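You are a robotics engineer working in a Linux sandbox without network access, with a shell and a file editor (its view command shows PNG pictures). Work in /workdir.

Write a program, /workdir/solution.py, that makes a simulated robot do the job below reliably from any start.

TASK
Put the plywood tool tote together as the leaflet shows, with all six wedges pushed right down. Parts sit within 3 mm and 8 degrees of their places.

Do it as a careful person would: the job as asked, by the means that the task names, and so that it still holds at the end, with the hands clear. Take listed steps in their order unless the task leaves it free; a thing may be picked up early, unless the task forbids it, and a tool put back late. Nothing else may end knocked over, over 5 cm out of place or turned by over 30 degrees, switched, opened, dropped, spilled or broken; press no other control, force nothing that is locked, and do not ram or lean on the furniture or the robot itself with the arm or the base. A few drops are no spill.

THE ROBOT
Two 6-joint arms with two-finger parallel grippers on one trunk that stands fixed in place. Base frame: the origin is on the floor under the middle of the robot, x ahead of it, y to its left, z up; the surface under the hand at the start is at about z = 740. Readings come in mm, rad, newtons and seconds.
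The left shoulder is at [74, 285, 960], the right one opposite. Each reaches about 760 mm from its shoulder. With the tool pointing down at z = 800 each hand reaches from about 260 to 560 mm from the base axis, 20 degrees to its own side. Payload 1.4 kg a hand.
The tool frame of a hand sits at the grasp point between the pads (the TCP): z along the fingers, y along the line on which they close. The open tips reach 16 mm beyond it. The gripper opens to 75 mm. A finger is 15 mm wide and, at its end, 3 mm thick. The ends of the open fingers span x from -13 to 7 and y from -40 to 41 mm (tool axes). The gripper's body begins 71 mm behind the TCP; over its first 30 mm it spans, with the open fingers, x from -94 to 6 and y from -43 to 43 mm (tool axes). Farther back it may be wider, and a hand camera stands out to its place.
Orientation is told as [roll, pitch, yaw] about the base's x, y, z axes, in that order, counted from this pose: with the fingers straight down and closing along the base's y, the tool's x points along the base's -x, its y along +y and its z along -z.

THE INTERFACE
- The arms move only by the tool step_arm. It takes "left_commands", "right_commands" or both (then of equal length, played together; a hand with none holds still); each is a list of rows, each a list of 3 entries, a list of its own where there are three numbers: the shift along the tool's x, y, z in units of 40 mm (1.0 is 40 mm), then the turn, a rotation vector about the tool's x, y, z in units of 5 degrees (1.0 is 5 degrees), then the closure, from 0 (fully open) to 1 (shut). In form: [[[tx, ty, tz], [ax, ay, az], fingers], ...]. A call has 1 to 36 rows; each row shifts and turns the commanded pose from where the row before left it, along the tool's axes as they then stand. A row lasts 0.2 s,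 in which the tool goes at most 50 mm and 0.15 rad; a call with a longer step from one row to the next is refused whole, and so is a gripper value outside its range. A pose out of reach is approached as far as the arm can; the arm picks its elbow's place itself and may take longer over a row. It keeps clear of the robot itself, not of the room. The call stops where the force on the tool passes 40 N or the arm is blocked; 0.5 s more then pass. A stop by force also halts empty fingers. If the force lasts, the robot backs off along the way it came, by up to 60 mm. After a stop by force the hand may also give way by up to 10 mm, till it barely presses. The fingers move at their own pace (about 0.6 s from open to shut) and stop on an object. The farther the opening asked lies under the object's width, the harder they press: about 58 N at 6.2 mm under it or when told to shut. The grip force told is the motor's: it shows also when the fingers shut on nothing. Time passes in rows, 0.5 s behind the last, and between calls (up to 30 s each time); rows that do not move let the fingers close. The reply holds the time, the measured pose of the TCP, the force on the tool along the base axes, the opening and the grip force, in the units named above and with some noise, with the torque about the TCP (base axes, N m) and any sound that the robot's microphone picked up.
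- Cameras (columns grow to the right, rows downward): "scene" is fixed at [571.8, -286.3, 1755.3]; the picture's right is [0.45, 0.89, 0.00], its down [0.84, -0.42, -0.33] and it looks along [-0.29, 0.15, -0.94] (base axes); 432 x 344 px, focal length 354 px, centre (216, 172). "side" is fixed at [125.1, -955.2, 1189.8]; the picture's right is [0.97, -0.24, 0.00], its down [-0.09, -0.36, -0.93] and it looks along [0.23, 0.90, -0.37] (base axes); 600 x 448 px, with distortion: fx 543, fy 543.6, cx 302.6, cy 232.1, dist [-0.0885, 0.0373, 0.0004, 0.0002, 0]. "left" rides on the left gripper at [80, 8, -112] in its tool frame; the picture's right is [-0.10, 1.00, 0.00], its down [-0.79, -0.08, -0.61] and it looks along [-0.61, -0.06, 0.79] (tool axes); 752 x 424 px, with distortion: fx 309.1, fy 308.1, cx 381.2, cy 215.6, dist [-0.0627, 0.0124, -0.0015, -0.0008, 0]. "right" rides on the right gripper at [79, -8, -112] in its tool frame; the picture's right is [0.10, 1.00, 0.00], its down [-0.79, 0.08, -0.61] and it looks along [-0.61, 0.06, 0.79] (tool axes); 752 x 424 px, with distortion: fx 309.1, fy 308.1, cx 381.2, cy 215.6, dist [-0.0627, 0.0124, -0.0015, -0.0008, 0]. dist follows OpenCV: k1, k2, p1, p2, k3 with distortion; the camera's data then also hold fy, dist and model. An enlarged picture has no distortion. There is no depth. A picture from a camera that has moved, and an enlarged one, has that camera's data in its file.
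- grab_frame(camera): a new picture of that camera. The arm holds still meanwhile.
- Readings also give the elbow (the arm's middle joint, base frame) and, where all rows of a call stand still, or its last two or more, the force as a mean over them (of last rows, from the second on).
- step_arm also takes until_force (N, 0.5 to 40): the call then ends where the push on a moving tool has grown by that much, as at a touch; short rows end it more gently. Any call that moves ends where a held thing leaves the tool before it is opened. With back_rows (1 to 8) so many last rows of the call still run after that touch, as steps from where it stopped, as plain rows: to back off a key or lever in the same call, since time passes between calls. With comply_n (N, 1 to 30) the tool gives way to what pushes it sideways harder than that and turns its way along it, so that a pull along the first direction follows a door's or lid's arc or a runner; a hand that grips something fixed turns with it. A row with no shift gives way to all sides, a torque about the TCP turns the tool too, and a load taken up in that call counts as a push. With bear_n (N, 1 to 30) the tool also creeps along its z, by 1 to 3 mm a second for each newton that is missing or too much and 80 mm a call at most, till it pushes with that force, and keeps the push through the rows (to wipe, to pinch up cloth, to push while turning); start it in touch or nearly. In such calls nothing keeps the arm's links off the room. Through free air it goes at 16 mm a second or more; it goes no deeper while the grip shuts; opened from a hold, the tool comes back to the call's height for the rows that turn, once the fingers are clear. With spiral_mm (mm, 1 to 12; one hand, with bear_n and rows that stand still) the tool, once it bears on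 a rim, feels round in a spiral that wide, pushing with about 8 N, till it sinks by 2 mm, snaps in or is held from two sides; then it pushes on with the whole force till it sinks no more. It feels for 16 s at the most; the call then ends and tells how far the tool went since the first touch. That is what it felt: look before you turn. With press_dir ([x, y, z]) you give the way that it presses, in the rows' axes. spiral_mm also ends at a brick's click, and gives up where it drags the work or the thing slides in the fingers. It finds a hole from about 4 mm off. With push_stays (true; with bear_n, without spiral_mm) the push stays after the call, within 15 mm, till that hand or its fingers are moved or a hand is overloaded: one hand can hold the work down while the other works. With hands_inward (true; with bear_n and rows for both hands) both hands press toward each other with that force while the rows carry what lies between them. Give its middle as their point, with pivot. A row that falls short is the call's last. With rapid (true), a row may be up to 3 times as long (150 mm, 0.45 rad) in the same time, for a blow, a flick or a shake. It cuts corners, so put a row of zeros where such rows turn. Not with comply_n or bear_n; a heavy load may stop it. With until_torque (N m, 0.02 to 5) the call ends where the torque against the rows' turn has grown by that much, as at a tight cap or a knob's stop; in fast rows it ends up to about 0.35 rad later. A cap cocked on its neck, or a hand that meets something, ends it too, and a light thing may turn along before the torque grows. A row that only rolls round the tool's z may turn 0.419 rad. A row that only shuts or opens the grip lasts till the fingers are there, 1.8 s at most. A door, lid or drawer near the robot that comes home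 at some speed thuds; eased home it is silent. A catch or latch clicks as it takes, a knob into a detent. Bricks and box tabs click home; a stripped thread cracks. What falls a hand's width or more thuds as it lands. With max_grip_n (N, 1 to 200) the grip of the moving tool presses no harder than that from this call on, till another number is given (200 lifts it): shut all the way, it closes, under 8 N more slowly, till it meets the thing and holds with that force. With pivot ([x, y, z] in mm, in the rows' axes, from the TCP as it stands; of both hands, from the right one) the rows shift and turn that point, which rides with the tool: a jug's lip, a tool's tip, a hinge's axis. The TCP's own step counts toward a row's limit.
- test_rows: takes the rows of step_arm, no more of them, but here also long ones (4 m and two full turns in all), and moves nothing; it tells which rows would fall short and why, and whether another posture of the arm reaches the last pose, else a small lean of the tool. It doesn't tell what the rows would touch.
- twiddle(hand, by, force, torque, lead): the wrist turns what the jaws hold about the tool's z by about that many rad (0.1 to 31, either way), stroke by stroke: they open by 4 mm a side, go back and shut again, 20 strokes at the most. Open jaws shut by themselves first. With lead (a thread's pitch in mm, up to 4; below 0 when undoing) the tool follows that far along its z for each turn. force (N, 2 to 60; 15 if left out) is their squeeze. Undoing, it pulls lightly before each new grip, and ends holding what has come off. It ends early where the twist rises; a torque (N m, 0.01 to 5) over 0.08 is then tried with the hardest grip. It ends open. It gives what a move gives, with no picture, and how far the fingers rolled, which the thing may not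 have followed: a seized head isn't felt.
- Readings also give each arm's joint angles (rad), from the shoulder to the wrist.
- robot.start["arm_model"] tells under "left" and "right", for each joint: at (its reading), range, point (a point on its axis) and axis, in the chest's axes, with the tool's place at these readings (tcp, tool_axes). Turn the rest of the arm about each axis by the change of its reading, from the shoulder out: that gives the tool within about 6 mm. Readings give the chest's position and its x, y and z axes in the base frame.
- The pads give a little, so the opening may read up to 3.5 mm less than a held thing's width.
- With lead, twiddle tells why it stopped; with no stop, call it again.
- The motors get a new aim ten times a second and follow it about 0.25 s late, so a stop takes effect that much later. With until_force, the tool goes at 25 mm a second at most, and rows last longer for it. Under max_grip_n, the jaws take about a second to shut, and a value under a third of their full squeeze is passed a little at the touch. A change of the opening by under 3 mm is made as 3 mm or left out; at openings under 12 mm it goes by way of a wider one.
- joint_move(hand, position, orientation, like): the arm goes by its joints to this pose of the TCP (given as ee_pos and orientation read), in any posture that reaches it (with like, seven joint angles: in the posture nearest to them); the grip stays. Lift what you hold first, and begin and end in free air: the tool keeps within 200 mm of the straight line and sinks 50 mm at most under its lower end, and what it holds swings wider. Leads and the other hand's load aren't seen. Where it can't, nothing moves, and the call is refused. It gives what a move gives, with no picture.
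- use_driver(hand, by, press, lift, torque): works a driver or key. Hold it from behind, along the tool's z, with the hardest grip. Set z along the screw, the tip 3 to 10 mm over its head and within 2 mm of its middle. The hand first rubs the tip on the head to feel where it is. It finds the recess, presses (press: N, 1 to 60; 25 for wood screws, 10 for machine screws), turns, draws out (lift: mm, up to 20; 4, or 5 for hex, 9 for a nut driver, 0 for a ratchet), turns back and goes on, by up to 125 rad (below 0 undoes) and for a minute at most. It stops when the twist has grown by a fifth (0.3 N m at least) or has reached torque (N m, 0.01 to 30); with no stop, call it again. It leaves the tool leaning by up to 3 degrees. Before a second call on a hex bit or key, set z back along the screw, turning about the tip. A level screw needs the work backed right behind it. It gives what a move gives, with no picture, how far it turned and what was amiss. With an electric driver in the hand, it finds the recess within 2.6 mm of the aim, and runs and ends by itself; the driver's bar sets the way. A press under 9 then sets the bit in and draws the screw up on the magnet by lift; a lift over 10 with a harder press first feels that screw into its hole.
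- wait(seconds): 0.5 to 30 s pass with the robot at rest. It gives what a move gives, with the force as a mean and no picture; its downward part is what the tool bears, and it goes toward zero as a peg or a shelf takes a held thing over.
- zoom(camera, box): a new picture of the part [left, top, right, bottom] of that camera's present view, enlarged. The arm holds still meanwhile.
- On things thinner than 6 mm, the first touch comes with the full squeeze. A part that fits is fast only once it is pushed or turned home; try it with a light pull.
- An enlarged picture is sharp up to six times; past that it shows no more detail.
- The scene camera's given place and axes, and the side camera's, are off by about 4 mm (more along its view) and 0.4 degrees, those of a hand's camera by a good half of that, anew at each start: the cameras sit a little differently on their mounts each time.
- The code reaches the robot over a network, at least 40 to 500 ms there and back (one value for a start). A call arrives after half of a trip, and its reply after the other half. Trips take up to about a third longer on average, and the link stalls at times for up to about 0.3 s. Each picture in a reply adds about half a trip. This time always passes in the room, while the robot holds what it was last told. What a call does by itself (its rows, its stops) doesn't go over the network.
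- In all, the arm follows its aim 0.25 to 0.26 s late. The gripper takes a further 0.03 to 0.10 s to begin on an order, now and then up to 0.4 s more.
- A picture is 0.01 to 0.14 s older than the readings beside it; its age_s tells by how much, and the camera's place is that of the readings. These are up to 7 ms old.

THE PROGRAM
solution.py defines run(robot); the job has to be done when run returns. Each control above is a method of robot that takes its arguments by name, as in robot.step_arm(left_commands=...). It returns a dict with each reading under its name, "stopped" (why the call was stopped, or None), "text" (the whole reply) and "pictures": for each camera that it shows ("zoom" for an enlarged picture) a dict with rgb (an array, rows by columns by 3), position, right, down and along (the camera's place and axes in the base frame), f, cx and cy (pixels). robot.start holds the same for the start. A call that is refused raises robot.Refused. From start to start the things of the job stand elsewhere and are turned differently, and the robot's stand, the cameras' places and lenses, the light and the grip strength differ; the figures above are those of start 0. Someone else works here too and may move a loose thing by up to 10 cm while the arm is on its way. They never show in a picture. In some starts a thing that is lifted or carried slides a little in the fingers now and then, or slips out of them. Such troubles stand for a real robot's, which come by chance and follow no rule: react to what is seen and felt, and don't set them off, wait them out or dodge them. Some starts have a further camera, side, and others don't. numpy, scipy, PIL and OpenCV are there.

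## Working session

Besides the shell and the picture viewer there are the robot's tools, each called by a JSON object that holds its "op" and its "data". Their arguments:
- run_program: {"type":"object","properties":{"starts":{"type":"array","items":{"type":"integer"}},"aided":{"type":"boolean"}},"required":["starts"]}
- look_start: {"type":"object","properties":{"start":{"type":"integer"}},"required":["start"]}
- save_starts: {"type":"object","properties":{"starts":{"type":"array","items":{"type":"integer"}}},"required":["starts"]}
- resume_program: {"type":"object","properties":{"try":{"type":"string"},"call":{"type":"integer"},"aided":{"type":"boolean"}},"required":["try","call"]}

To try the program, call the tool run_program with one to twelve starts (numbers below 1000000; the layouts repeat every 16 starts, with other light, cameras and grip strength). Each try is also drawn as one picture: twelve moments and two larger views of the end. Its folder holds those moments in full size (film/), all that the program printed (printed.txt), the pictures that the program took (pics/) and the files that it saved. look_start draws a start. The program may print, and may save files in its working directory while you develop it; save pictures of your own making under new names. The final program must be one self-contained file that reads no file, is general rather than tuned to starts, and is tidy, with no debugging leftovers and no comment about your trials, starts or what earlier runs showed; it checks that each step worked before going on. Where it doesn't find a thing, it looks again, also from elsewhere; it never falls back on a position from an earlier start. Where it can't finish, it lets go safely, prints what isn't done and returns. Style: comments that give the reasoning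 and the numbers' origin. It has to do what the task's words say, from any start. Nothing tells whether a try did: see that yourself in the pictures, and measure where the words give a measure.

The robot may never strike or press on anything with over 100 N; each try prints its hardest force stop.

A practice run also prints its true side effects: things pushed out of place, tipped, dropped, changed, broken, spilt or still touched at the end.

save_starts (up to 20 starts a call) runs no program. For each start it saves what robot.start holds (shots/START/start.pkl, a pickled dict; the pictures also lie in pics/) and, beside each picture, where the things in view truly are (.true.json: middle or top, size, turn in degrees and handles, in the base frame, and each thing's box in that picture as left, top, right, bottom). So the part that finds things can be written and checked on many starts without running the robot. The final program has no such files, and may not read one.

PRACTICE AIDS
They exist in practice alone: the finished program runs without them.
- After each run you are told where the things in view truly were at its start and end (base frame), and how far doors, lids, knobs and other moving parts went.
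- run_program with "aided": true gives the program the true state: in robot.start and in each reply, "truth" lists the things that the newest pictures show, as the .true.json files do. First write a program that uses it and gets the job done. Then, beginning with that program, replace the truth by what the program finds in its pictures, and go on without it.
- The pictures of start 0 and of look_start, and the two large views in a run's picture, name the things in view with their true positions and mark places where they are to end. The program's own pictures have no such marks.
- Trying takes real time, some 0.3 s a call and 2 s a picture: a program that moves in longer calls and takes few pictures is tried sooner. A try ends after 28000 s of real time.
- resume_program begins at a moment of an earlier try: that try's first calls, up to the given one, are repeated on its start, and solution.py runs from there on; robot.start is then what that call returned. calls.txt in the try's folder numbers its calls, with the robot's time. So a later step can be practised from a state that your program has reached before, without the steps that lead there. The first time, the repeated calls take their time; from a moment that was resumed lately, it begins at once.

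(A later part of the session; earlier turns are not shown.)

```bash
cd /workdir && mkdir -p src && cat > src/a_base.py <<'EOF'
import itertools

import cv2
import numpy as np
from scipy.spatial import ConvexHull
from scipy.spatial.transform import Rotation

# ---------------------------------------------------------------------------
# Poses (4 x 4 matrices; mm and rad unless a name says degrees)
# ---------------------------------------------------------------------------

X, Y, Z = np.eye(3)
DEG = np.pi / 180
TOOL_DOWN = np.diag([-1.0, 1.0, -1.0])      # tool axes at orientation [0, 0, 0]
norm = np.linalg.norm


def unit(v):
    return np.asarray(v, float) / max(norm(v), 1e-12)


def cross(a, b):
    """np.cross for the last axis, without its overhead."""
    return a[..., [1, 2, 0]] * b[..., [2, 0, 1]] - a[..., [2, 0, 1]] * b[..., [1, 2, 0]]


def rot(vector):
    return cv2.Rodrigues(np.asarray(vector, float))[0]


def rotvec(R):
    return Rotation.from_matrix(R[:3, :3]).as_rotvec()


def pose(p=(0, 0, 0), R=None):
    T = np.eye(4)
    T[:3, 3] = p
    if R is not None:
        T[:3, :3] = R
    return T


def flat_pose(x, y, z, yaw):
    return pose((x, y, z), rot(Z * yaw))


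def inv(T):
    return pose(-T[:3, :3].T @ T[:3, 3], T[:3, :3].T)


def apply(T, points):
    return np.asarray(points, float) @ T[:3, :3].T + T[:3, 3]


def shifted(T, v):
    return pose(T[:3, 3] + v, T[:3, :3])


def twisted(T, twist, pivot=None):
    """T shifted by twist[:3] and turned by twist[3:] about pivot (base axes)."""
    pivot = T[:3, 3] if pivot is None else pivot
    R = rot(twist[3:])
    return pose(R @ (T[:3, 3] - pivot) + pivot + twist[:3], R @ T[:3, :3])


def difference(A, B):
    """The twist that takes pose B to pose A."""
    return np.r_[A[:3, 3] - B[:3, 3], rotvec(A[:3, :3] @ B[:3, :3].T)]


def heading(T):
    return np.arctan2(T[1, 0], T[0, 0])


def angle_between(a, b):
    return np.arccos(np.clip(unit(a) @ unit(b), -1, 1))


EOF
cat > src/b_shapes.py <<'EOF'
# ---------------------------------------------------------------------------
# Solid models. Sizes were measured in enlarged pictures of the parts.
# ---------------------------------------------------------------------------

def box(x0, x1, y0, y1, z0, z1):
    return np.array(list(itertools.product((x0, x1), (y0, y1), (z0, z1))), float)


def slab(outline, thickness=9.0):
    """A convex outline in x and z, cut from the 9 mm ply."""
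    return np.array([(x, s * thickness / 2, z) for x, z in outline for s in (-1, 1)], float)


def strip(x0, x1, z0, z1):
    return box(x0, x1, -4.5, 4.5, z0, z1)


def mirrored(solids):
    """The solids and their mirror images across x = 0."""
    return solids + [s * (-1, 1, 1) for s in solids]


class Shape:
    """A union of convex solids, with points spread along its outer edges."""

    def __init__(self, solids, step=None):
        self.solids = solids
        faces = [self._planes(s) for s in solids]
        most = max(len(f) for f in faces)
        self.planes = np.array([np.vstack([f] + [f[:1]] * (most - len(f))) for f in faces])
        self.corners = np.vstack(solids)
        self.middle = (self.corners.min(0) + self.corners.max(0)) / 2
        self.radius = norm(self.corners - self.middle, axis=1).max()
        self.edge = np.zeros((0, 13))
        if step:
            self.edge = np.vstack([self._edge_points(s, f, step) for s, f in zip(solids, faces)])

    @staticmethod
    def _planes(solid):
        planes = ConvexHull(solid).equations
        return planes[np.unique(planes.round(4) + 0.0, axis=0, return_index=True)[1]]

    def _edge_points(self, solid, planes, step):
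        """Rows of point, direction, the two faces' normals and length. Seams,
        where a face is covered by a neighbouring solid, are left out."""
        on = np.abs(solid @ planes[:, :3].T + planes[:, 3]) < 1e-3
        rows = [np.zeros((0, 13))]
        for i, j in itertools.combinations(range(len(planes)), 2):
            ends = solid[on[:, i] & on[:, j]]
            if len(ends) < 2:
                continue
            n1, n2 = planes[i, :3], planes[j, :3]
            along = unit(cross(n1, n2))
            a, b = ends[(ends @ along).argmin()], ends[(ends @ along).argmax()]
            if norm(b - a) < 3:
                continue
            count = max(1, round(norm(b - a) / step))
            points = a + np.outer((np.arange(count) + 0.5) / count, b - a)
            bare = np.ones(count, bool)
            for n, other in ((n1, n2), (n2, n1)):
                bare &= self.distance(points + 0.1 * n - 0.3 * unit(other - n * (n @ other))) > 0
            rest = np.r_[along, n1, n2, norm(b - a) / count]
            rows.append(np.hstack([points[bare], np.tile(rest, (bare.sum(), 1))]))
        return np.vstack(rows)

    def _heights(self, points):
        """Height of each point over each face: faces, solids, points."""
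        planes = self.planes.transpose(1, 0, 2)
        return planes[..., :3] @ points.T + planes[..., 3:]

    def distance(self, points):
        """Distance to the shape, negative inside; too small by a little near corners."""
        return self._heights(points).max(0).min(0)

    def hides(self, eye, points, margin):
        """Which points the shape, grown by margin, hides from the eye."""
        a = self._heights(eye[None]) - margin
        b = self._heights(points) - margin
        crossing = a / np.where(np.abs(a - b) < 1e-9, 1e-9, a - b)
        enter = np.where(a > 0, np.where(b > 0, 2.0, crossing), 0.0).max(0)
        leave = np.where((a <= 0) & (b > 0), crossing, 1.0).min(0)
        return (enter < leave).any(0)


def pierced_tongue(y, half_width, z0, z1):
    """The last 38 mm of a tenon or of the bar: a 12.6 x 9 mm wedge hole and a
    tip with a 2 mm lead."""
    y0, y1 = y - half_width, y + half_width
    tip = np.vstack([box(122.3, 135, y0, y1, z0, z1), box(138, 138, y0 + 2, y1 - 2, z0 + 2, z1 - 2)])
    return [box(100, 109.7, y0, y1, z0, z1), box(109.7, 122.3, y0, y - 4.5, z0, z1),
            box(109.7, 122.3, y + 4.5, y1, z0, z1), tip]


HOLE_X = 116.0          # wedge holes, from the middle of the floor or the bar
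END_X = 104.5           # middle of an end panel when it is home
TENON_Y = 30.0
SIDE_Y = 55.5
DIVIDER_X = 33.3
DECK_Z = 36.0           # top of the floor and its tenons over the table
WINDOW_Z = 126.0        # middle of the ends' windows
SHANK, HEAD = 21.0, 26.0

# The floor's frame lies on the table under its middle, x along it.
FLOOR = Shape([box(-100, 100, -60, 60, 24, 36)] + mirrored(
    [box(76, 96, -60, 60, 0, 24)] + pierced_tongue(TENON_Y, 13, 24, 36) + pierced_tongue(-TENON_Y, 13, 24, 36)), 6)
# A panel's frame lies at the middle of its lower edge, x along that edge.
END = Shape([strip(-80, 80, 0, 23.2), strip(-16.2, 16.2, 23.2, 36.8), strip(-80, 80, 36.8, 63),
             strip(-50.5, 50.5, 63, 90), slab([(-44, 90), (44, 90), (34.3, 117.2), (-34.3, 117.2)]),
             slab([(-28, 134.8), (28, 134.8), (24, 146), (18, 150), (-18, 150), (-24, 146)])] + mirrored(
    [strip(43.8, 80, 23.2, 36.8), strip(60.5, 80, 63, 90),
     slab([(10.8, 117.2), (34.3, 117.2), (28, 134.8), (10.8, 134.8)])]), 6)
SIDE = Shape([strip(-99.5, 99.5, 0, 27), strip(-28.3, 28.3, 27, 54)] + mirrored(
    [strip(109.5, 121, 0, 27), strip(38.3, 121, 27, 54)]), 6)
DIVIDER = Shape([strip(-50.5, 50.5, 0, 27), strip(-72, 72, 27, 54)] + mirrored([strip(60.5, 72, 0, 27)]), 6)
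BAR = Shape([box(-100, 100, -10, 10, -8, 8)] + mirrored(pierced_tongue(0, 10, -8, 8)), 6)
# A wedge's frame lies under its head, x across the head's 12 mm.
WEDGE = Shape([box(-6, 6, -8, 8, 0, HEAD), box(-6, 6, -4.2, 4.2, -8.5, 0),
               np.vstack([box(-6, 6, -4.2, 4.2, -8.5, -8.5), box(-4, 4, -3, 3, -SHANK, -SHANK)])], 3)
BLOCK_HOLES = 46.0 * np.arange(6) - 115
BLOCK = Shape([box(-138, 138, -20, -5, 0, 28), box(-138, 138, 5, 20, 0, 28)] +
              [box(max(x - 39, -138), x - 7, -5, 5, 0, 28) for x in BLOCK_HOLES] + [box(122, 138, -5, 5, 0, 28)], 7)
# A holder's x runs along its panels, which stand 55 mm apart on its 9 mm base.
HOLDER = Shape([box(-135, 135, -85, 85, 0, 9)] + mirrored(
    [box(24, 36, a, b, 9, 25) for a, b in ((-81, -60), (-50, -5), (5, 50), (60, 81))]), 8)
REST = Shape([box(-90, 90, -20, 20, 0, 9)] + mirrored([box(64, 76, -20, 20, 9, 19)]), 8)


class Body:
    """A shape at a pose, which may ride on another body."""

    def __init__(self, name, shape=None, T=None, parent=None, margin=-0.3):
        self.name, self.shape, self.parent, self.margin = name, shape, parent, margin
        self.local = np.eye(4) if T is None else T

    @property
    def T(self):
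        return self.local if self.parent is None else self.parent.T @ self.local

    @T.setter
    def T(self, T):
        self.local = T if self.parent is None else inv(self.parent.T) @ T

    def ride_on(self, parent):
        T = self.T
        self.parent = parent
        self.T = T

    def rides_on(self, other):
        return self is other or (self.parent is not None and self.parent.rides_on(other))


EOF
cat > src/c_fit.py <<'EOF'
# ---------------------------------------------------------------------------
# Fitting the models' edges to pictures
# ---------------------------------------------------------------------------

class Picture:
    """A picture and the body of the camera that took it."""

    def __init__(self, data, camera):
        self.camera, self.rgb = camera, data["rgb"]
        self.f = np.array([data["f"], data.get("fy") or data["f"]], float)
        # The given centre counts from the picture's corner, arrays from the first pixel's middle.
        self.centre = np.array([data["cx"], data["cy"]], float) - 0.5
        self.dist = np.array(data["dist"], float) if data.get("dist") is not None else np.zeros(5)
        self.size = np.array(self.rgb.shape[1::-1])
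        # Logarithms make an edge in shadow as strong as one in the light. Shadows
        # hardly change the two colour ratios, so these count for more.
        r, g, b = cv2.split(np.log(cv2.GaussianBlur(self.rgb.astype(np.float32), (0, 0), 0.7) + 25))
        self.tones = cv2.merge([(r + g + b) / 3, 1.2 * (r - b), 1.2 * (r - g)])

    def project(self, points):
        """Pixels and depths of points of the base frame."""
        local = apply(inv(self.camera.T), points)
        depth = local[..., 2]
        xy = np.clip(local[..., :2] / np.maximum(depth, 1.0)[..., None], -2, 2)
        x, y = xy[..., 0], xy[..., 1]
        k1, k2, p1, p2, k3 = self.dist
        r2 = x * x + y * y
        radial = 1 + r2 * (k1 + r2 * (k2 + r2 * k3))
        bent = np.stack([x * radial + 2 * p1 * x * y + p2 * (r2 + 2 * x * x),
                         y * radial + p1 * (r2 + 2 * y * y) + 2 * p2 * x * y], -1)
        return bent * self.f + self.centre, depth

    def within(self, pixels, depth, border=2):
        return (depth > 25) & (pixels > border).all(-1) & (pixels < self.size - 1 - border).all(-1)

    def sample(self, image, pixels):
        pixels = pixels.astype(np.float32)
        return cv2.remap(image, pixels[..., 0], pixels[..., 1], cv2.INTER_LINEAR, borderMode=cv2.BORDER_REPLICATE)


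def unhidden(eye, points, bodies):
    """Which points none of the bodies hides from the eye."""
    seen = np.ones(len(points), bool)
    rays = points - eye
    lengths = norm(rays, axis=1)
    for body in bodies:
        T = body.T
        middle = apply(T, body.shape.middle) - eye
        nearest = rays * (np.clip(rays @ middle / lengths ** 2, 0, 1))[:, None]
        near = seen & (norm(nearest - middle, axis=1) < body.shape.radius + body.margin + 1)
        if near.any():
            back = inv(T)
            seen[near] = ~body.shape.hides(apply(back, eye), apply(back, points[near]), body.margin)
    return seen


def loose(shift, degrees, axes=None, pivot=(0, 0, 0)):
    """How far a pose may be off (one sigma), as columns of twists. The numbers
    hold along and about the given axes; the turns go round pivot, which is
    told from the body's origin in base axes."""
    axes = np.eye(3) if axes is None else axes[:3, :3]
    shift, turn = np.broadcast_to(shift, 3), np.broadcast_to(degrees, 3) * DEG
    columns = [np.r_[axes[:, i] * shift[i], 0, 0, 0] for i in range(3) if shift[i]]
    columns += [turn[i] * np.r_[cross(np.asarray(pivot, float), axes[:, i]), axes[:, i]] for i in range(3) if turn[i]]
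    return np.array(columns).T


def on_table(shift, degrees):
    return loose((shift, shift, 0), (0, 0, degrees))


class Fit:
    """Moves the free bodies (a dict of body: twists from loose()) till the edges
    of the shown bodies lie on edges in the pictures. Ply layers and shadows give
    false edges, so each model point keeps several candidates, and many poses
    are tried before the best few are polished."""

    PEAKS = 6           # candidate edges kept for a model point
    CLUTTER = 0.25      # strength that explains a point no better than chance
    WEIGHT = 0.25       # neighbouring points share their errors, so each counts a quarter

    def __init__(self, pictures, shown, hiding, free, tries=3):
        self.pictures, self.shown, self.hiding = pictures, shown, hiding
        self.free = sorted(free, key=lambda b: sum(b.rides_on(other) for other in free))
        self.basis = [free[b] for b in self.free]
        self.before = [(b.local, b.T[:3, :3]) for b in self.free]
        ends = np.cumsum([0] + [b.shape[1] for b in self.basis])
        self.spans = [slice(a, b) for a, b in zip(ends, ends[1:])]
        self.size = ends[-1]
        self.random = np.random.default_rng(0)
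        self._solve(tries)

    def undo(self):
        for body, (local, _) in zip(self.free, self.before):
            body.local = local

    def _place(self, z):
        self.undo()
        for body, basis, span in zip(self.free, self.basis, self.spans):
            body.T = twisted(body.T, basis @ z[span])

    def _points(self, picture):
        """Visible edge points: pixels, normals, lengths, px per mm, derivatives, owners, places."""
        camera = picture.camera.T
        eye = camera[:3, 3]
        rows, owners = [], []
        for k, body in enumerate(self.shown):
            T, e = body.T, body.shape.edge
            to_eye = apply(inv(T), eye) - e[:, :3]
            facing = np.maximum((to_eye * e[:, 6:9]).sum(1), (to_eye * e[:, 9:12]).sum(1))
            e = e[facing > 0.03 * norm(to_eye, axis=1)]
            rows.append(np.hstack([apply(T, e[:, :3]), e[:, 3:6] @ T[:3, :3].T * e[:, 12:]]))
            owners.append(np.full(len(e), k))
        rows, owners = np.vstack(rows), np.concatenate(owners)
        pixels, depth = picture.project(rows[:, :3])
        span = picture.project(rows[:, :3] + rows[:, 3:] / 2)[0] - picture.project(rows[:, :3] - rows[:, 3:] / 2)[0]
        keep = picture.within(pixels, depth) & (norm(span, axis=1) > 1.0)
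        keep[keep] = unhidden(eye, rows[keep, :3], self.hiding)
        points, owners, pixels, depth, span = rows[keep, :3], owners[keep], pixels[keep], depth[keep], span[keep]
        normal = span[:, ::-1] * (-1, 1) / norm(span, axis=1)[:, None]
        slope = np.stack([((picture.project(points + 0.1 * a)[0] - pixels) * normal).sum(1) * 10 for a in (X, Y, Z)], 1)
        J = np.zeros((len(points), self.size))
        for body, basis, columns in zip(self.free, self.basis, self.spans):
            sign = np.array([b.rides_on(body) for b in self.shown], float)[owners] - picture.camera.rides_on(body)
            J[:, columns] = sign[:, None] * np.hstack([slope, cross(points - body.T[:3, 3], slope)]) @ basis
        return pixels, normal, span, picture.f[0] / depth, J, owners, points

    def _peaks(self, picture, pixels, normal, span, reach):
        """The strongest edges across each model point: offsets in pixels and strengths from 0 to 1."""
        most = int(min(max(reach.max(), self.PEAKS), 120)) + 2
        offsets = np.arange(-most - 1, most + 2)
        line = pixels[:, None] + offsets[None, :, None] * normal[:, None]
        profile = sum(picture.sample(picture.tones, line + t * span[:, None]) for t in (-0.32, -0.16, 0, 0.16, 0.32)) / 5
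        step = norm(profile[:, 2:] - profile[:, :-2], axis=2)
        left, here, right = step[:, :-2], step[:, 1:-1], step[:, 2:]
        offsets = offsets[2:-2]
        peak = (here > left) & (here >= right) & (np.abs(offsets) <= reach[:, None])
        strength = np.where(peak, here ** 2 / (here ** 2 + 0.07 ** 2), 0)
        best = np.argsort(-strength * (1 - 0.3 * np.abs(offsets) / reach[:, None]), axis=1)[:, :self.PEAKS]
        place = offsets + 0.5 * (right - left) / np.maximum(2 * here - left - right, 1e-6)
        return np.take_along_axis(place, best, 1), np.take_along_axis(strength, best, 1)

    def _measure(self, z, spread):
        """Looks for edges round the pose z, as far as a covariance of z says they may be."""
        self._place(z)
        found = []
        for picture in self.pictures:
            pixels, normal, span, scale, J, owners, points = self._points(picture)
            if len(pixels):
                # Half a pixel of noise, and 0.2 mm of rounding on the real edges.
                fine = np.hypot(0.5, 0.2 * scale)
                doubt = np.sqrt(((J @ spread) * J).sum(1))
                place, strength = self._peaks(picture, pixels, normal, span, 3 * doubt + 4 * fine + 1)
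                found.append((place + (J @ z)[:, None], strength, J, fine, doubt, owners, points))
        if not found:
            return False
        self.place, self.strength, self.J, self.fine, self.doubt, self.owners, self.points = map(np.concatenate, zip(*found))
        return True

    def _match(self, zs, width, rows=slice(None)):
        miss = (self.place[rows][None] - (zs @ self.J[rows].T)[..., None]).astype(np.float32)
        like = self.strength[rows].astype(np.float32) * np.exp(-0.5 * (miss / width[rows, None].astype(np.float32)) ** 2)
        return miss, like

    def _score(self, zs, width, rows=slice(None), stride=1):
        like = self._match(zs, width, rows)[1].max(2)
        return self.WEIGHT * stride * np.log1p(like / self.CLUTTER).sum(1) - 0.5 * (zs ** 2).sum(1)

    def _descend(self, zs, width, steps):
        for _ in range(steps):
            miss, like = self._match(zs, width)
            total = like.sum(2) + self.CLUTTER
            weight = self.WEIGHT * (1 - self.CLUTTER / total) / width ** 2
            pull = self.WEIGHT * (like * miss).sum(2) / total / width ** 2
            H = (self.J.T * weight[:, None]) @ self.J + np.eye(self.size)
            zs = zs + np.linalg.solve(H, (pull @ self.J - zs)[..., None])[..., 0]
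        return zs, H

    def _search(self, z, spread, count, keep):
        """The best distinct poses near z, from count random ones."""
        zs = z + self.random.standard_normal((count, self.size)) @ np.linalg.cholesky(spread).T * 1.2
        zs[0] = z
        stride = max(1, len(self.J) // 250)
        scores = self._score(zs, np.hypot(self.fine, 0.35 * self.doubt), slice(None, None, stride), stride)
        scores[0] = np.inf
        zs = zs[np.argsort(-scores)]
        for share, survivors in ((0.35, 24), (0.17, 16), (0.08, 10), (0.03, 8)):
            width = np.hypot(self.fine, share * self.doubt)
            zs = self._descend(zs[:survivors], width, 3)[0]
            zs = zs[np.argsort(-self._score(zs, width))]
            moved = zs @ self.J.T / width
            zs = zs[[k for k in range(len(zs)) if all(np.abs(moved[k] - m).mean() > 0.3 for m in moved[:k])]]
        return zs[:keep]

    def _solve(self, tries):
        self.z, self.spread = np.zeros(self.size), np.eye(self.size)
        self.score, self.support, self.hits = 0.0, np.zeros(0), np.zeros(0, int)
        if not self._measure(self.z, self.spread):
            return
        first = np.linalg.inv((self.J.T / np.hypot(2 * self.fine, 0.2 * self.doubt) ** 2) @ self.J * 8 / len(self.J)
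                              + np.eye(self.size))
        results = []
        for z in self._search(self.z, self.spread, 400, tries):
            if self._measure(z, first):
                z = self._search(z, first, 60, 1)[0]
                if self._measure(z, 1e-6 * first):
                    zs, H = self._descend(z[None], self.fine, 4)
                    like = self._match(zs, 1.5 * self.fine)[1][0].max(1)
                    results.append((self._score(zs, self.fine)[0], zs[0], np.linalg.inv(H[0]), like, self.owners))
        if results:
            self.score, self.z, self.spread, self.support, self.hits = max(results, key=lambda r: r[0])
        self._place(self.z)

    def seen(self, body):
        """How many of the body's edge points are in view, and the share of them that lie on an edge."""
        mine = self.support[self.hits == self.shown.index(body)]
        return len(mine), float((mine > 0.25).mean()) if len(mine) else 0.0


EOF
cat > dev/lib.py <<'EOF'
import glob,os,sys,pickle,time
_ns=globals()
for _f in sorted(glob.glob('/workdir/src/*.py')):
    exec(compile(open(_f).read(),_f,'exec'),_ns)
np.set_printoptions(precision=2,suppress=True,linewidth=200)
from PIL import Image
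def cam_T(p):
    U,_,V=np.linalg.svd(np.array([p['right'],p['down'],p['along']]).T)
    return pose(p['position'],U@V)
def read_T(r,side): return pose(r[side+'_ee_pos'],Rotation.from_euler('xyz',r[side+'_orientation']).as_matrix()@TOOL_DOWN)
def overlay(fit,k=0,s=1.0,gamma=.75):
    pic=fit.pictures[k]
    im=cv2.resize((255*(pic.rgb/255.)**gamma).astype(np.uint8),None,fx=s,fy=s,interpolation=cv2.INTER_CUBIC)
    pixels,normal,span,scale,J,owners,points=fit._points(pic)
    if len(pixels):
        fine=np.hypot(.5,.2*scale)
        pl,st=fit._peaks(pic,pixels,normal,span,3*fine+1)
        ok=(st*np.exp(-.5*(pl/1.5/fine[:,None])**2)).max(1)>.25
        for p,d,o in zip(pixels,span,ok):
            a=((p-d*.25+.5)*s-.5)*16;b=((p+d*.25+.5)*s-.5)*16
            cv2.line(im,tuple(int(v) for v in a),tuple(int(v) for v in b),(0,255,0) if o else (255,0,255),1,cv2.LINE_AA,4)
    return im
def sheet(ims,out,cols=2):
    h=max(i.shape[0] for i in ims);w=max(i.shape[1] for i in ims);rows=(len(ims)+cols-1)//cols
    M=np.zeros((h*rows,w*cols,3),np.uint8)
    for k,i in enumerate(ims): M[k//cols*h:k//cols*h+i.shape[0],k%cols*w:k%cols*w+i.shape[1]]=i
    Image.fromarray(M).save(out)
def truth_T(t):
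    c=np.array(t['centre']);y=t['yaw']*DEG;n=t['name']
    if n=='handle bar': return flat_pose(*c,y)
    if n=='wedge':
        if t['tilt']<10: return flat_pose(c[0],c[1],c[2]-2.5,y)
        return None
    if 'holder' in n: y+=np.pi/2
    return flat_pose(c[0],c[1],t['foot_top_z'][0],y)
SH={'tote floor':FLOOR,'handle bar':BAR,'tote end':END,'tote side':SIDE,'tote divider':DIVIDER,'wedge':WEDGE,'wedge block':BLOCK}
def truth_bodies(s):
    sys.path.insert(0,'/workdir');import json
    T={}
    for f in sorted(glob.glob(f'/workdir/shots/{s%16}/pics/*.true.json')):
        for t in json.load(open(f))['things']: T[(t['name'],tuple(t['centre']))]=t
    out=[]
    for t in T.values():
        if t['name'] in SH and truth_T(t) is not None:
            b=Body(t['name'],SH[t['name']],truth_T(t));out.append(b)
            if t['name']=='tote side': out.append(Body('holder',HOLDER,shifted(b.T,-9*Z)))
            if t['name']=='handle bar': out.append(Body('rest',REST,shifted(b.T,-27*Z)))
    return out
EOF
cat > dev/t1.py <<'EOF'
from lib import *
b=[x[1] for x in pickle.load(open('/workdir/runs/005_start0/log.pkl','rb'))]
ims=[]
for idx in ([11,12,13,14,15],[1,2,3,5,6,7,8,9]):
    B=truth_bodies(0)
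    cam=Body('cam',None,cam_T(b[idx[0]]))
    pics=[Picture(b[i],cam) for i in idx]
    t=time.time();f=Fit(pics,B,B,{cam:loose(4,.4)});print(time.time()-t,f.z,len(f.J))
    t=time.time();f=Fit(pics,B,B,{cam:loose(1,.1),**{x:on_table(.5,.5) for x in B}},tries=1);print(time.time()-t,f.z[:6])
    print([(x.name,f.seen(x)[0],round(f.seen(x)[1],2)) for x in B])
    ims+=[overlay(f,k,1.4 if idx[0]==11 else 1.1) for k in range(len(idx))]
sheet(ims[:2]+ims[3:4]+ims[5:8]+ims[9:12],'/workdir/tmp/m1.png',3)
EOF
cd dev && python3 t1.py
```

```text
0.23769044876098633 [ 0.08  1.07  2.12  0.02 -0.31  1.11] 3389
0.48251771926879883 [ 0.47 -0.85  0.03  0.42  0.26 -0.13]
[('tote floor', 691, 0.8), ('handle bar', 308, 0.8), ('rest', 177, 0.99), ('tote end', 221, 0.92), ('tote side', 201, 0.97), ('holder', 207, 0.93), ('tote divider', 121, 0.98), ('tote end', 229, 0.95), ('tote side', 197, 0.97), ('holder', 258, 0.92), ('tote divider', 117, 0.97), ('wedge', 69, 0.94), ('wedge', 70, 0.94), ('wedge', 65, 0.92), ('wedge', 98, 0.95), ('wedge', 98, 0.9), ('wedge block', 268, 0.94)]
0.34821605682373047 [-0.31 -0.99  0.23 -0.41 -0.19 -0.05] 2828
0.49952125549316406 [ 0.16 -0.66  0.59 -0.09  0.46  0.04]
[('tote floor', 455, 0.85), ('handle bar', 218, 0.77), ('rest', 119, 0.92), ('tote end', 80, 0.62), ('tote side', 125, 0.7), ('holder', 163, 0.8), ('tote divider', 134, 0.81), ('tote end', 495, 0.94), ('tote side', 117, 0.96), ('holder', 140, 0.79), ('tote divider', 128, 0.93), ('wedge', 109, 0.78), ('wedge', 101, 0.93), ('wedge', 121, 0.84), ('wedge', 77, 1.0), ('wedge', 45, 0.98), ('wedge block', 186, 0.99)]
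```

View /workdir/tmp/m1.png

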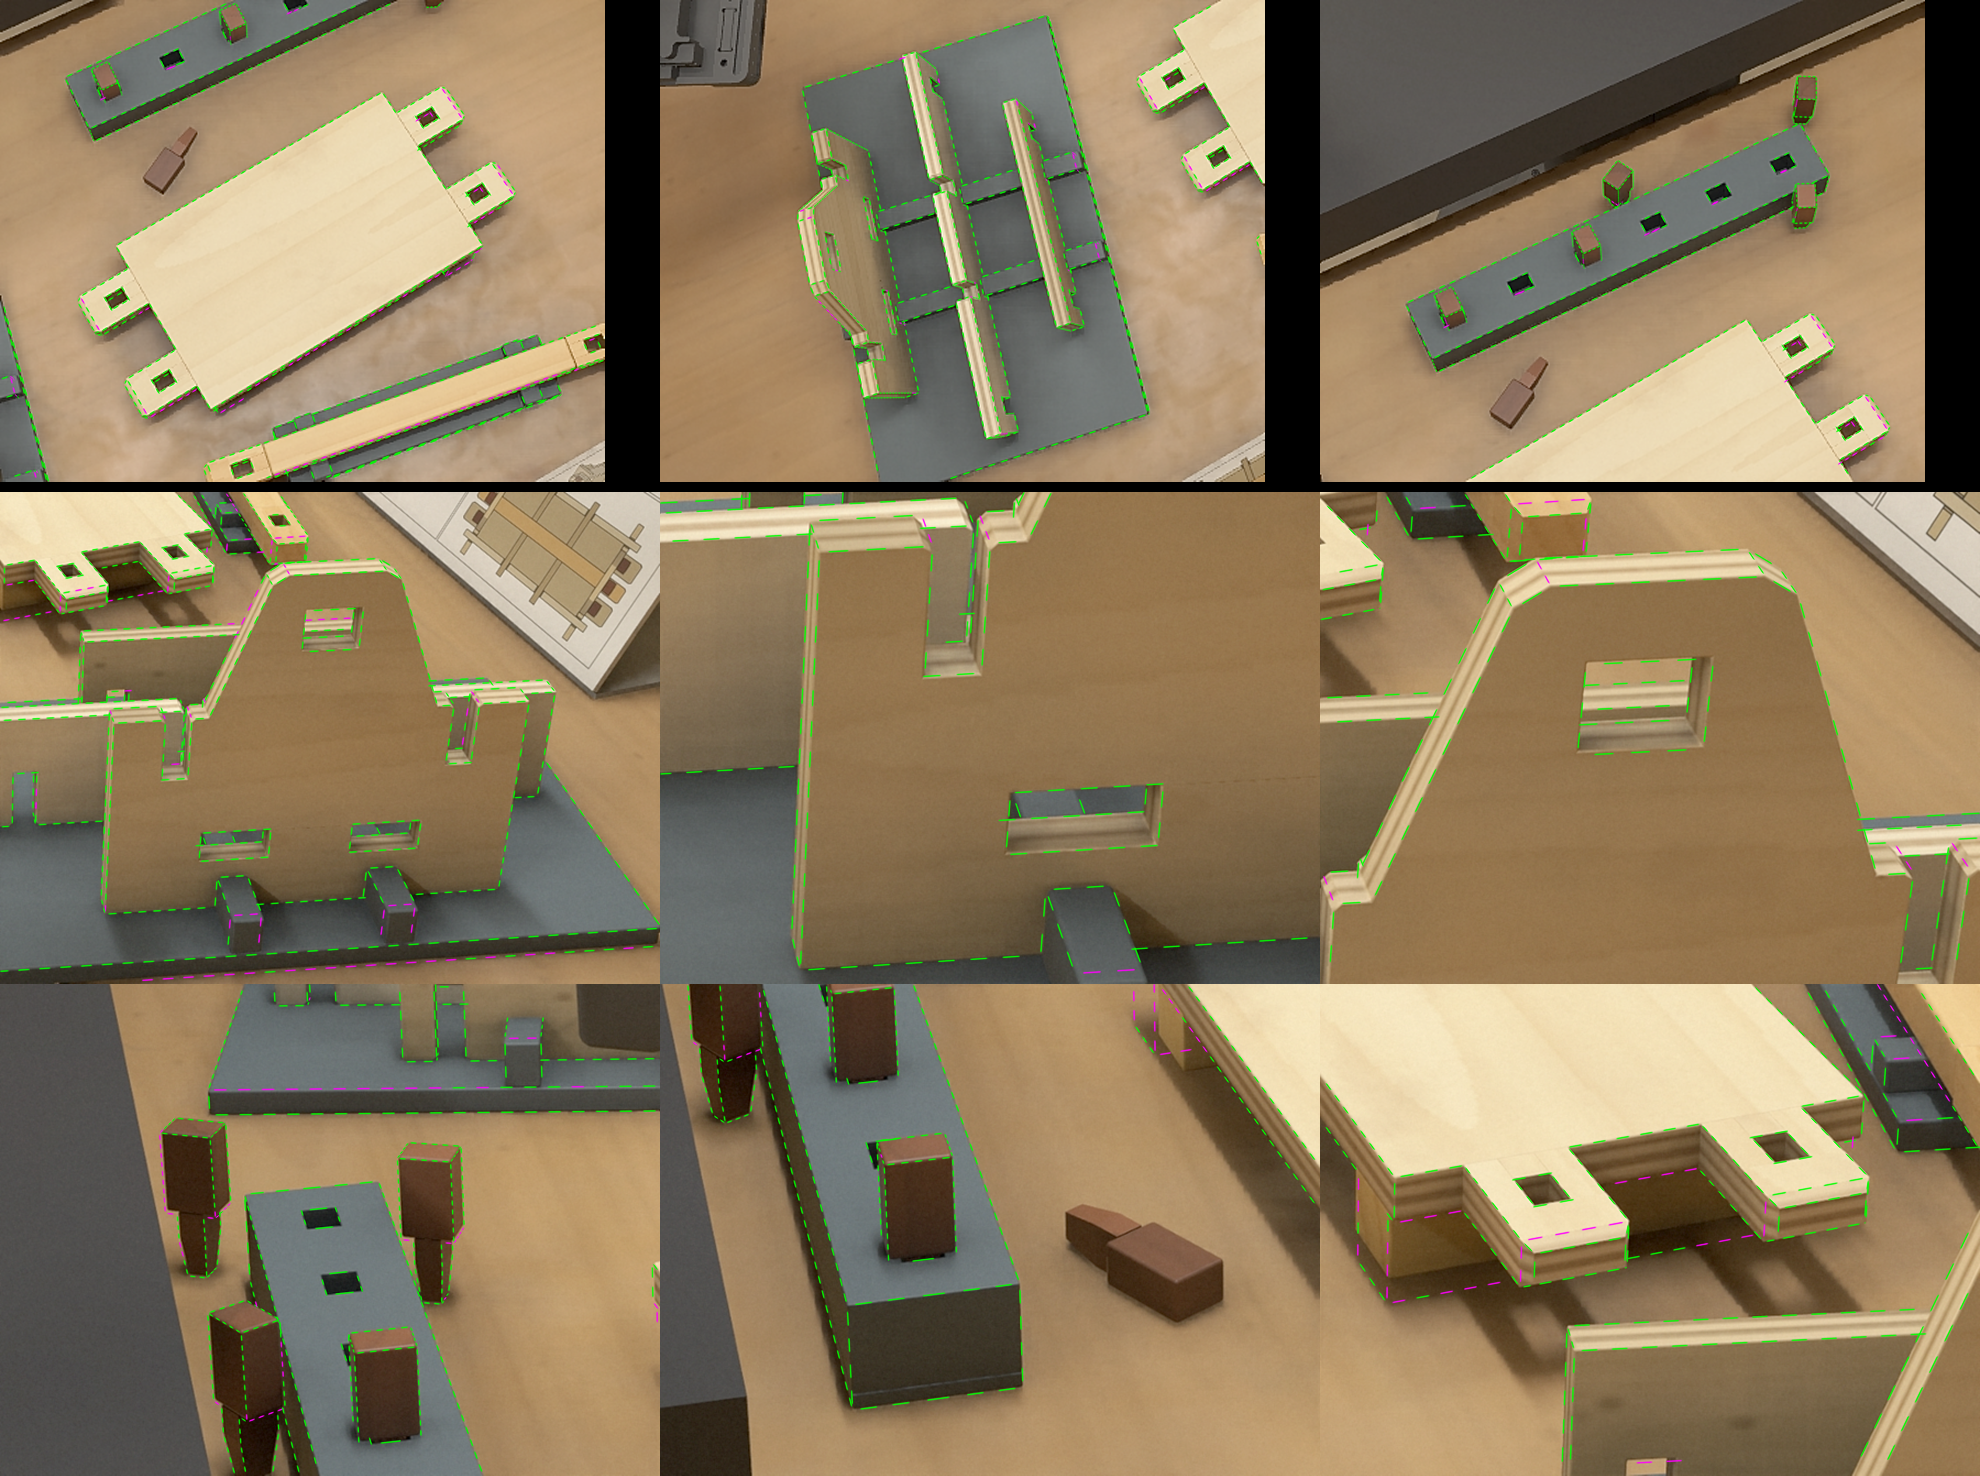

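```bash
cd /workdir && python3 - <<'EOF'
import re
s=open('src/b_shapes.py').read()
s=s.replace("box(76, 96, -60, 60, 0, 24)","box(62, 82, -57, 57, 0, 24)").replace("(-81, -60), (-50, -5), (5, 50), (60, 81)","(-83, -60), (-50, -5), (5, 50), (60, 83)")
open('src/b_shapes.py','w').write(s)
EOF
cat > dev/t2.py <<'EOF'
from lib import *
FING=Shape([np.vstack([box(-10,5,0,3,16,16),box(-50,7,0,16,-25,-25),box(-94,7,0,28,-71,-71)])])
FING2=Shape([s*(1,-1,1) for s in FING.solids])
BODY=Shape([box(-94,7,-66,66,-100,-64)])
out={}
ims=[]
for s in (0,4,7):
    D=pickle.load(open(f'/workdir/runs/006_start{s}/log.pkl','rb'))
    B=truth_bodies(s)
    cam=Body('cam',None,cam_T(D['scene'][0]))
    pics=[Picture(p,cam) for p in D['scene'][1:]]
    f=Fit(pics,B,B,{cam:loose(4,.4)})
    f=Fit(pics,B,B,{x:on_table(.7,.6) for x in B},tries=1)
    res=[]
    for e in D['log']:
        side=e['side'];H=read_T(e['r'],side)
        st=D['start'];mount=inv(read_T(st,side))@cam_T(st['pictures'][side])
        H=cam_T(e['p'])@inv(mount)
        hand=Body('hand',None,H.copy());c=Body('c',None,mount,hand)
        rob=[Body('f',FING,pose((0,37.5,0)),hand,3),Body('f',FING2,pose((0,-37.5,0)),hand,3),Body('b',BODY,None,hand,3)]
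        pic=Picture(e['p'],c)
        t=time.time();f=Fit([pic],B,B+rob,{hand:loose(5,2.5)},tries=4)
        f2=Fit([pic],B,B+rob,{hand:loose(1.5,.5)},tries=2)
        d=difference(hand.T,H);q=(f2.support>.25).mean()
        res.append(dict(side=side,true=hand.T.copy(),read=H,cmd=e['cmd'],r=e['r'],r0=e['r0'],q=q,n=len(f2.support),tag=e['tag']))
        if s==0: print(side,e['tag'],np.degrees(e['r'][side+'_joint angles']).round(0),d[:3],d[3:]/DEG,round(q,2),len(f2.support),round(time.time()-t,2))
        if len(ims)<6 and len(res)%9==0: ims.append(overlay(f2))
    out[s]=dict(res=res,start=D['start'])
    print(s,np.round([r['q'] for r in res],2))
pickle.dump(out,open('/workdir/tmp/handfit.pkl','wb'))
sheet(ims,'/workdir/tmp/m1.png',2)
EOF
cd dev && python3 t2.py
```

```text
right pose [ -9. -28.   0. 136.  52.  67.  72.] [-4.85  4.36 -3.7 ] [-1.09 -0.2   3.93] 0.85 701 0.18
right pose [ 17.  -8.   0. 116.  72.  77.  11.] [-0.7  -2.74  0.31] [0.26 0.53 4.35] 0.87 1783 0.42
right pose [-30.   3.   0. 105.  78.  89. -24.] [0.82 5.19 0.8 ] [2.23 0.25 4.62] 0.85 1352 0.34
right pose [  1.   1.   0. 114.  63.  76.  86.] [-4.5   1.98  0.93] [0.45 0.56 4.37] 0.88 607 0.11
right pose [-20.   5.   0. 110.  78.  61.  18.] [-0.62  3.06  2.24] [ 1.33 -1.56  3.82] 0.88 934 0.26
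right from1 [-20.   6.   0. 110.  78.  61.  18.] [-0.66  3.14  1.99] [ 1.44 -1.53  3.8 ] 0.87 978 0.28
right from-1 [-20.   5.   0. 109.  78.  60.  17.] [-0.46  2.21  2.21] [ 1.25 -1.68  3.54] 0.87 898 0.29
right pose [-21.  14.   0. 106.  78.  60.  32.] [-1.11  3.8   3.43] [ 1.53 -1.92  3.61] 0.84 685 0.23
right pose [ -2.   1.   0. 110.  62.  94.  93.] [-5.79  4.66 -1.29] [0.21 2.08 4.58] 0.89 742 0.22
right pose [ 34.  -3.   0. 110.  72.  86.  82.] [-1.93 -3.74 -0.6 ] [-0.61  1.25  4.45] 0.82 842 0.24
right pose [ -2. -25.   0. 136.  51.  79.  93.] [-4.76  4.99 -2.04] [-0.75  1.05  4.62] 0.82 650 0.21
right pose [-23.  -5.   0. 130.  53.  51.  61.] [-2.75  6.41  1.55] [-0.03 -1.59  3.56] 0.84 701 0.22
right from1 [-23.  -4.   0. 130.  53.  51.  61.] [-2.88  6.44  1.43] [ 0.11 -1.49  3.56] 0.82 682 0.22
right from-1 [-23.  -5.   0. 129.  52.  50.  61.] [-2.68  5.31  1.26] [-0.11 -1.76  3.26] 0.84 688 0.24
right pose [ 14. -14.   0. 120.  71.  92. 100.] [-4.78  2.32  0.22] [-0.11  2.07  4.5 ] 0.86 799 0.24
right pose [-21. -24.   0. 128.  66.  77.  70.] [-4.06  7.54  0.06] [0.37 0.76 4.57] 0.84 763 0.24
right pose [  1. -12.   0. 129.  66.  68.  88.] [-2.71  3.19  2.23] [ 0.63 -0.4   4.06] 0.85 600 0.21
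right pose [-49.  -6.   0. 128.  66.  53.  23.] [-0.16  8.49  0.98] [-0.03 -2.35  3.55] 0.87 815 0.27
right pose [ 25. -22.   0. 128.  61.  80.  91.] [-3.97 -2.92 -3.1 ] [-0.83  0.62  4.56] 0.85 624 0.25
right from1 [ 25. -22.   0. 128.  61.  81.  92.] [-4.9  -1.93 -3.16] [-0.95  0.69  4.78] 0.86 625 0.24
right from-1 [ 25. -23.   0. 127.  61.  80.  91.] [-3.3  -2.53 -2.82] [-1.05  0.57  4.44] 0.84 665 0.23
right pose [ -7. -14.   0. 121.  63.  77.  62.] [-5.21  4.76 -0.47] [-0.07  0.6   4.61] 0.84 724 0.25
right pose [-24. -14.   0. 129.  67.  58.  15.] [-0.89  4.34  0.53] [ 0.6  -1.39  3.99] 0.86 910 0.25
right pose [ 27.   5.   0. 107.  74.  96.   5.] [ 1.22 -3.09  1.75] [0.04 2.26 4.25] 0.86 1427 0.36
right pose [ -38.  -14.    0.  123.   51.   85. -110.] [ 3.34  8.61 -3.46] [0.79 1.6  4.63] 0.85 902 0.28
right pose [ -26.    5.    0.  103.   73.   90. -100.] [ 1.92  5.47 -1.39] [2.16 0.91 4.44] 0.9 832 0.28
right from1 [-25.   6.   0. 104.  73.  91. -99.] [ 2.53  6.32 -1.43] [2.27 1.09 4.67] 0.91 820 0.3
right from-1 [ -25.    5.    0.  103.   72.   91. -100.] [ 2.19  5.39 -0.98] [2.14 1.01 4.49] 0.9 819 0.3
right pose [ -5. -30.   0. 134.  57.  90.  95.] [-5.33  5.97 -3.59] [-0.79  1.86  4.48] 0.8 734 0.23
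right pose [  5. -29.   0. 135.  63.  69.  91.] [-4.09  2.97 -1.78] [-0.56 -0.19  4.13] 0.82 600 0.22
left pose [ 27.  12.   0.  92.  74. 101. -67.] [4.48 1.71 1.48] [ 2.01  1.38 -2.66] 0.88 692 0.17
left pose [ -11.   -8.    0.  112.   63.   74. -108.] [ 1.17 -3.05 -0.11] [ 1.24  1.02 -2.71] 0.86 872 0.2
left pose [ 52.   3.   0. 105.  67.  90. -38.] [7.68 4.58 0.88] [ 2.54 -0.27 -2.86] 0.86 774 0.17
left pose [ 62.  22.   0.  86.  72. 109.  -8.] [8.27 5.35 2.27] [ 3.23 -0.38 -2.87] 0.82 587 0.23
left pose [ 24.  -4.   0. 108.  69.  93. -52.] [4.07 2.12 1.01] [ 2.09  1.08 -2.97] 0.85 859 0.28
left from1 [ 24.  -5.   0. 109.  68.  93. -52.] [3.9  2.17 1.1 ] [ 2.06  1.06 -2.97] 0.85 833 0.27
left from-1 [ 24.  -5.   0. 108.  68.  92. -53.] [4.26 3.23 1.34] [ 2.01  0.98 -2.67] 0.85 921 0.29
left pose [ 49.  -1.   0. 108.  55.  93. -24.] [6.17 5.71 0.49] [ 3.25 -0.52 -2.59] 0.83 961 0.3
left pose [48. 16.  0. 88. 66. 76. 65.] [ 2.3   8.86 -5.37] [ 2.39 -0.95 -2.94] 0.84 1849 0.44
left pose [ 32.   0.   0. 117.  46.  62.  69.] [ 0.07  6.46 -7.22] [ 2.07 -0.98 -2.57] 0.85 1224 0.38
left pose [ 25.  19.   0.  87.  76.  91. -72.] [ 4.19 -0.21  1.06] [ 1.52  0.83 -3.1 ] 0.86 853 0.14
left pose [40. 12.  0. 91. 77. 84. 18.] [ 5.71  8.34 -1.41] [ 2.08 -0.12 -2.94] 0.82 1580 0.41
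left from1 [41. 12.  0. 92. 77. 84. 19.] [ 4.67  6.85 -1.24] [ 2.05 -0.07 -3.25] 0.81 1497 0.37
left from-1 [40. 11.  0. 91. 77. 83. 18.] [ 5.37  8.47 -0.63] [ 2.   -0.13 -2.89] 0.82 1624 0.41
left pose [ 35. -13.   0. 120.  60.  98. -64.] [3.84 2.06 0.69] [ 2.68  0.58 -2.77] 0.86 822 0.25
left pose [ 41.   9.   0. 108.  47.  70.  67.] [ 3.47  9.21 -6.47] [ 2.37 -0.99 -2.39] 0.85 1486 0.41
left pose [ 46.  14.   0.  92.  76.  88. -43.] [6.95 3.57 1.36] [ 2.12 -0.06 -2.97] 0.86 697 0.22
left pose [ 66.  17.   0.  93.  72. 107. -17.] [10.04  4.84  2.1 ] [ 3.13 -0.27 -2.72] 0.81 534 0.21
left pose [ 44.   1.   0. 108.  57.  75. -10.] [ 5.51  5.6  -2.65] [ 2.7  -0.95 -2.82] 0.82 1166 0.36
left from1 [ 44.   1.   0. 109.  57.  75.  -9.] [ 5.24  6.03 -2.95] [ 2.65 -0.89 -2.86] 0.81 1136 0.33
left from-1 [ 43.  -1.   0. 108.  56.  74. -10.] [ 6.62  6.31 -1.97] [ 2.64 -0.99 -2.44] 0.81 1255 0.34
left pose [ 47.  -0.   0. 109.  70. 103. -16.] [7.85 5.68 1.73] [ 2.61  0.46 -2.65] 0.82 778 0.26
left pose [ 59.  24.   0.  76.  74.  95. -14.] [7.95 4.85 0.74] [ 3.4  -0.64 -2.89] 0.85 647 0.24
left pose [ 41.   6.   0. 101.  79.  92. -20.] [6.45 3.92 0.6 ] [ 1.89  0.16 -3.3 ] 0.86 753 0.25
left pose [ 16.  -8.   0. 113.  74.  76. -78.] [2.53 0.65 0.3 ] [ 1.54  0.4  -3.09] 0.86 1102 0.28
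left pose [ 26.  -9.   0. 116.  62.  98. -69.] [3.9  2.45 0.66] [ 2.28  1.14 -2.56] 0.86 837 0.22
left from1 [ 27.  -8.   0. 118.  62.  99. -68.] [3.4  0.65 0.51] [ 2.37  1.14 -2.88] 0.88 765 0.2
left from-1 [ 26. -10.   0. 117.  61.  98. -68.] [4.1  2.27 0.85] [ 2.34  1.1  -2.52] 0.86 841 0.22
left pose [  3.   5.   0. 104.  72.  74. -71.] [3.26 0.16 1.  ] [ 0.98  0.44 -3.13] 0.85 989 0.3
left pose [ 50.  37.   0.  60.  76.  92. -49.] [3.35 0.92 0.2 ] [ 3.11 -0.45 -3.06] 0.84 644 0.21
0 [0.85 0.87 0.85 0.88 0.88 0.87 0.87 0.84 0.89 0.82 0.82 0.84 0.82 0.84 0.86 0.84 0.85 0.87 0.85 0.86 0.84 0.84 0.86 0.86 0.85 0.9  0.91 0.9  0.8  0.82 0.88 0.86 0.86 0.82 0.85 0.85 0.85 0.83 0.84
 0.85 0.86 0.82 0.81 0.82 0.86 0.85 0.86 0.81 0.82 0.81 0.81 0.82 0.85 0.86 0.86 0.86 0.88 0.86 0.85 0.84]
4 [0.85 0.84 0.84 0.84 0.85 0.84 0.84 0.85 0.8  0.84 0.81 0.83 0.84 0.85 0.84 0.83 0.84 0.85 0.8  0.8  0.79 0.74 0.84 0.84 0.83 0.83 0.83 0.81 0.86 0.82 0.91 0.92 0.91 0.91 0.9  0.9  0.9  0.91 0.93
 0.92 0.91 0.9  0.89 0.91 0.89 0.91 0.9  0.93 0.89 0.9  0.88 0.93 0.91 0.9  0.91 0.93 0.93 0.93 0.91 0.93]
7 [0.84 0.83 0.83 0.87 0.8  0.83 0.82 0.83 0.84 0.8  0.8  0.85 0.83 0.85 0.81 0.84 0.82 0.82 0.83 0.83 0.83 0.77 0.87 0.82 0.85 0.86 0.87 0.87 0.85 0.82 0.92 0.92 0.9  0.9  0.88 0.87 0.88 0.92 0.92
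 0.94 0.87 0.89 0.89 0.89 0.94 0.92 0.9  0.93 0.9  0.91 0.89 0.9  0.91 0.93 0.91 0.92 0.92 0.92 0.9  0.88]
```

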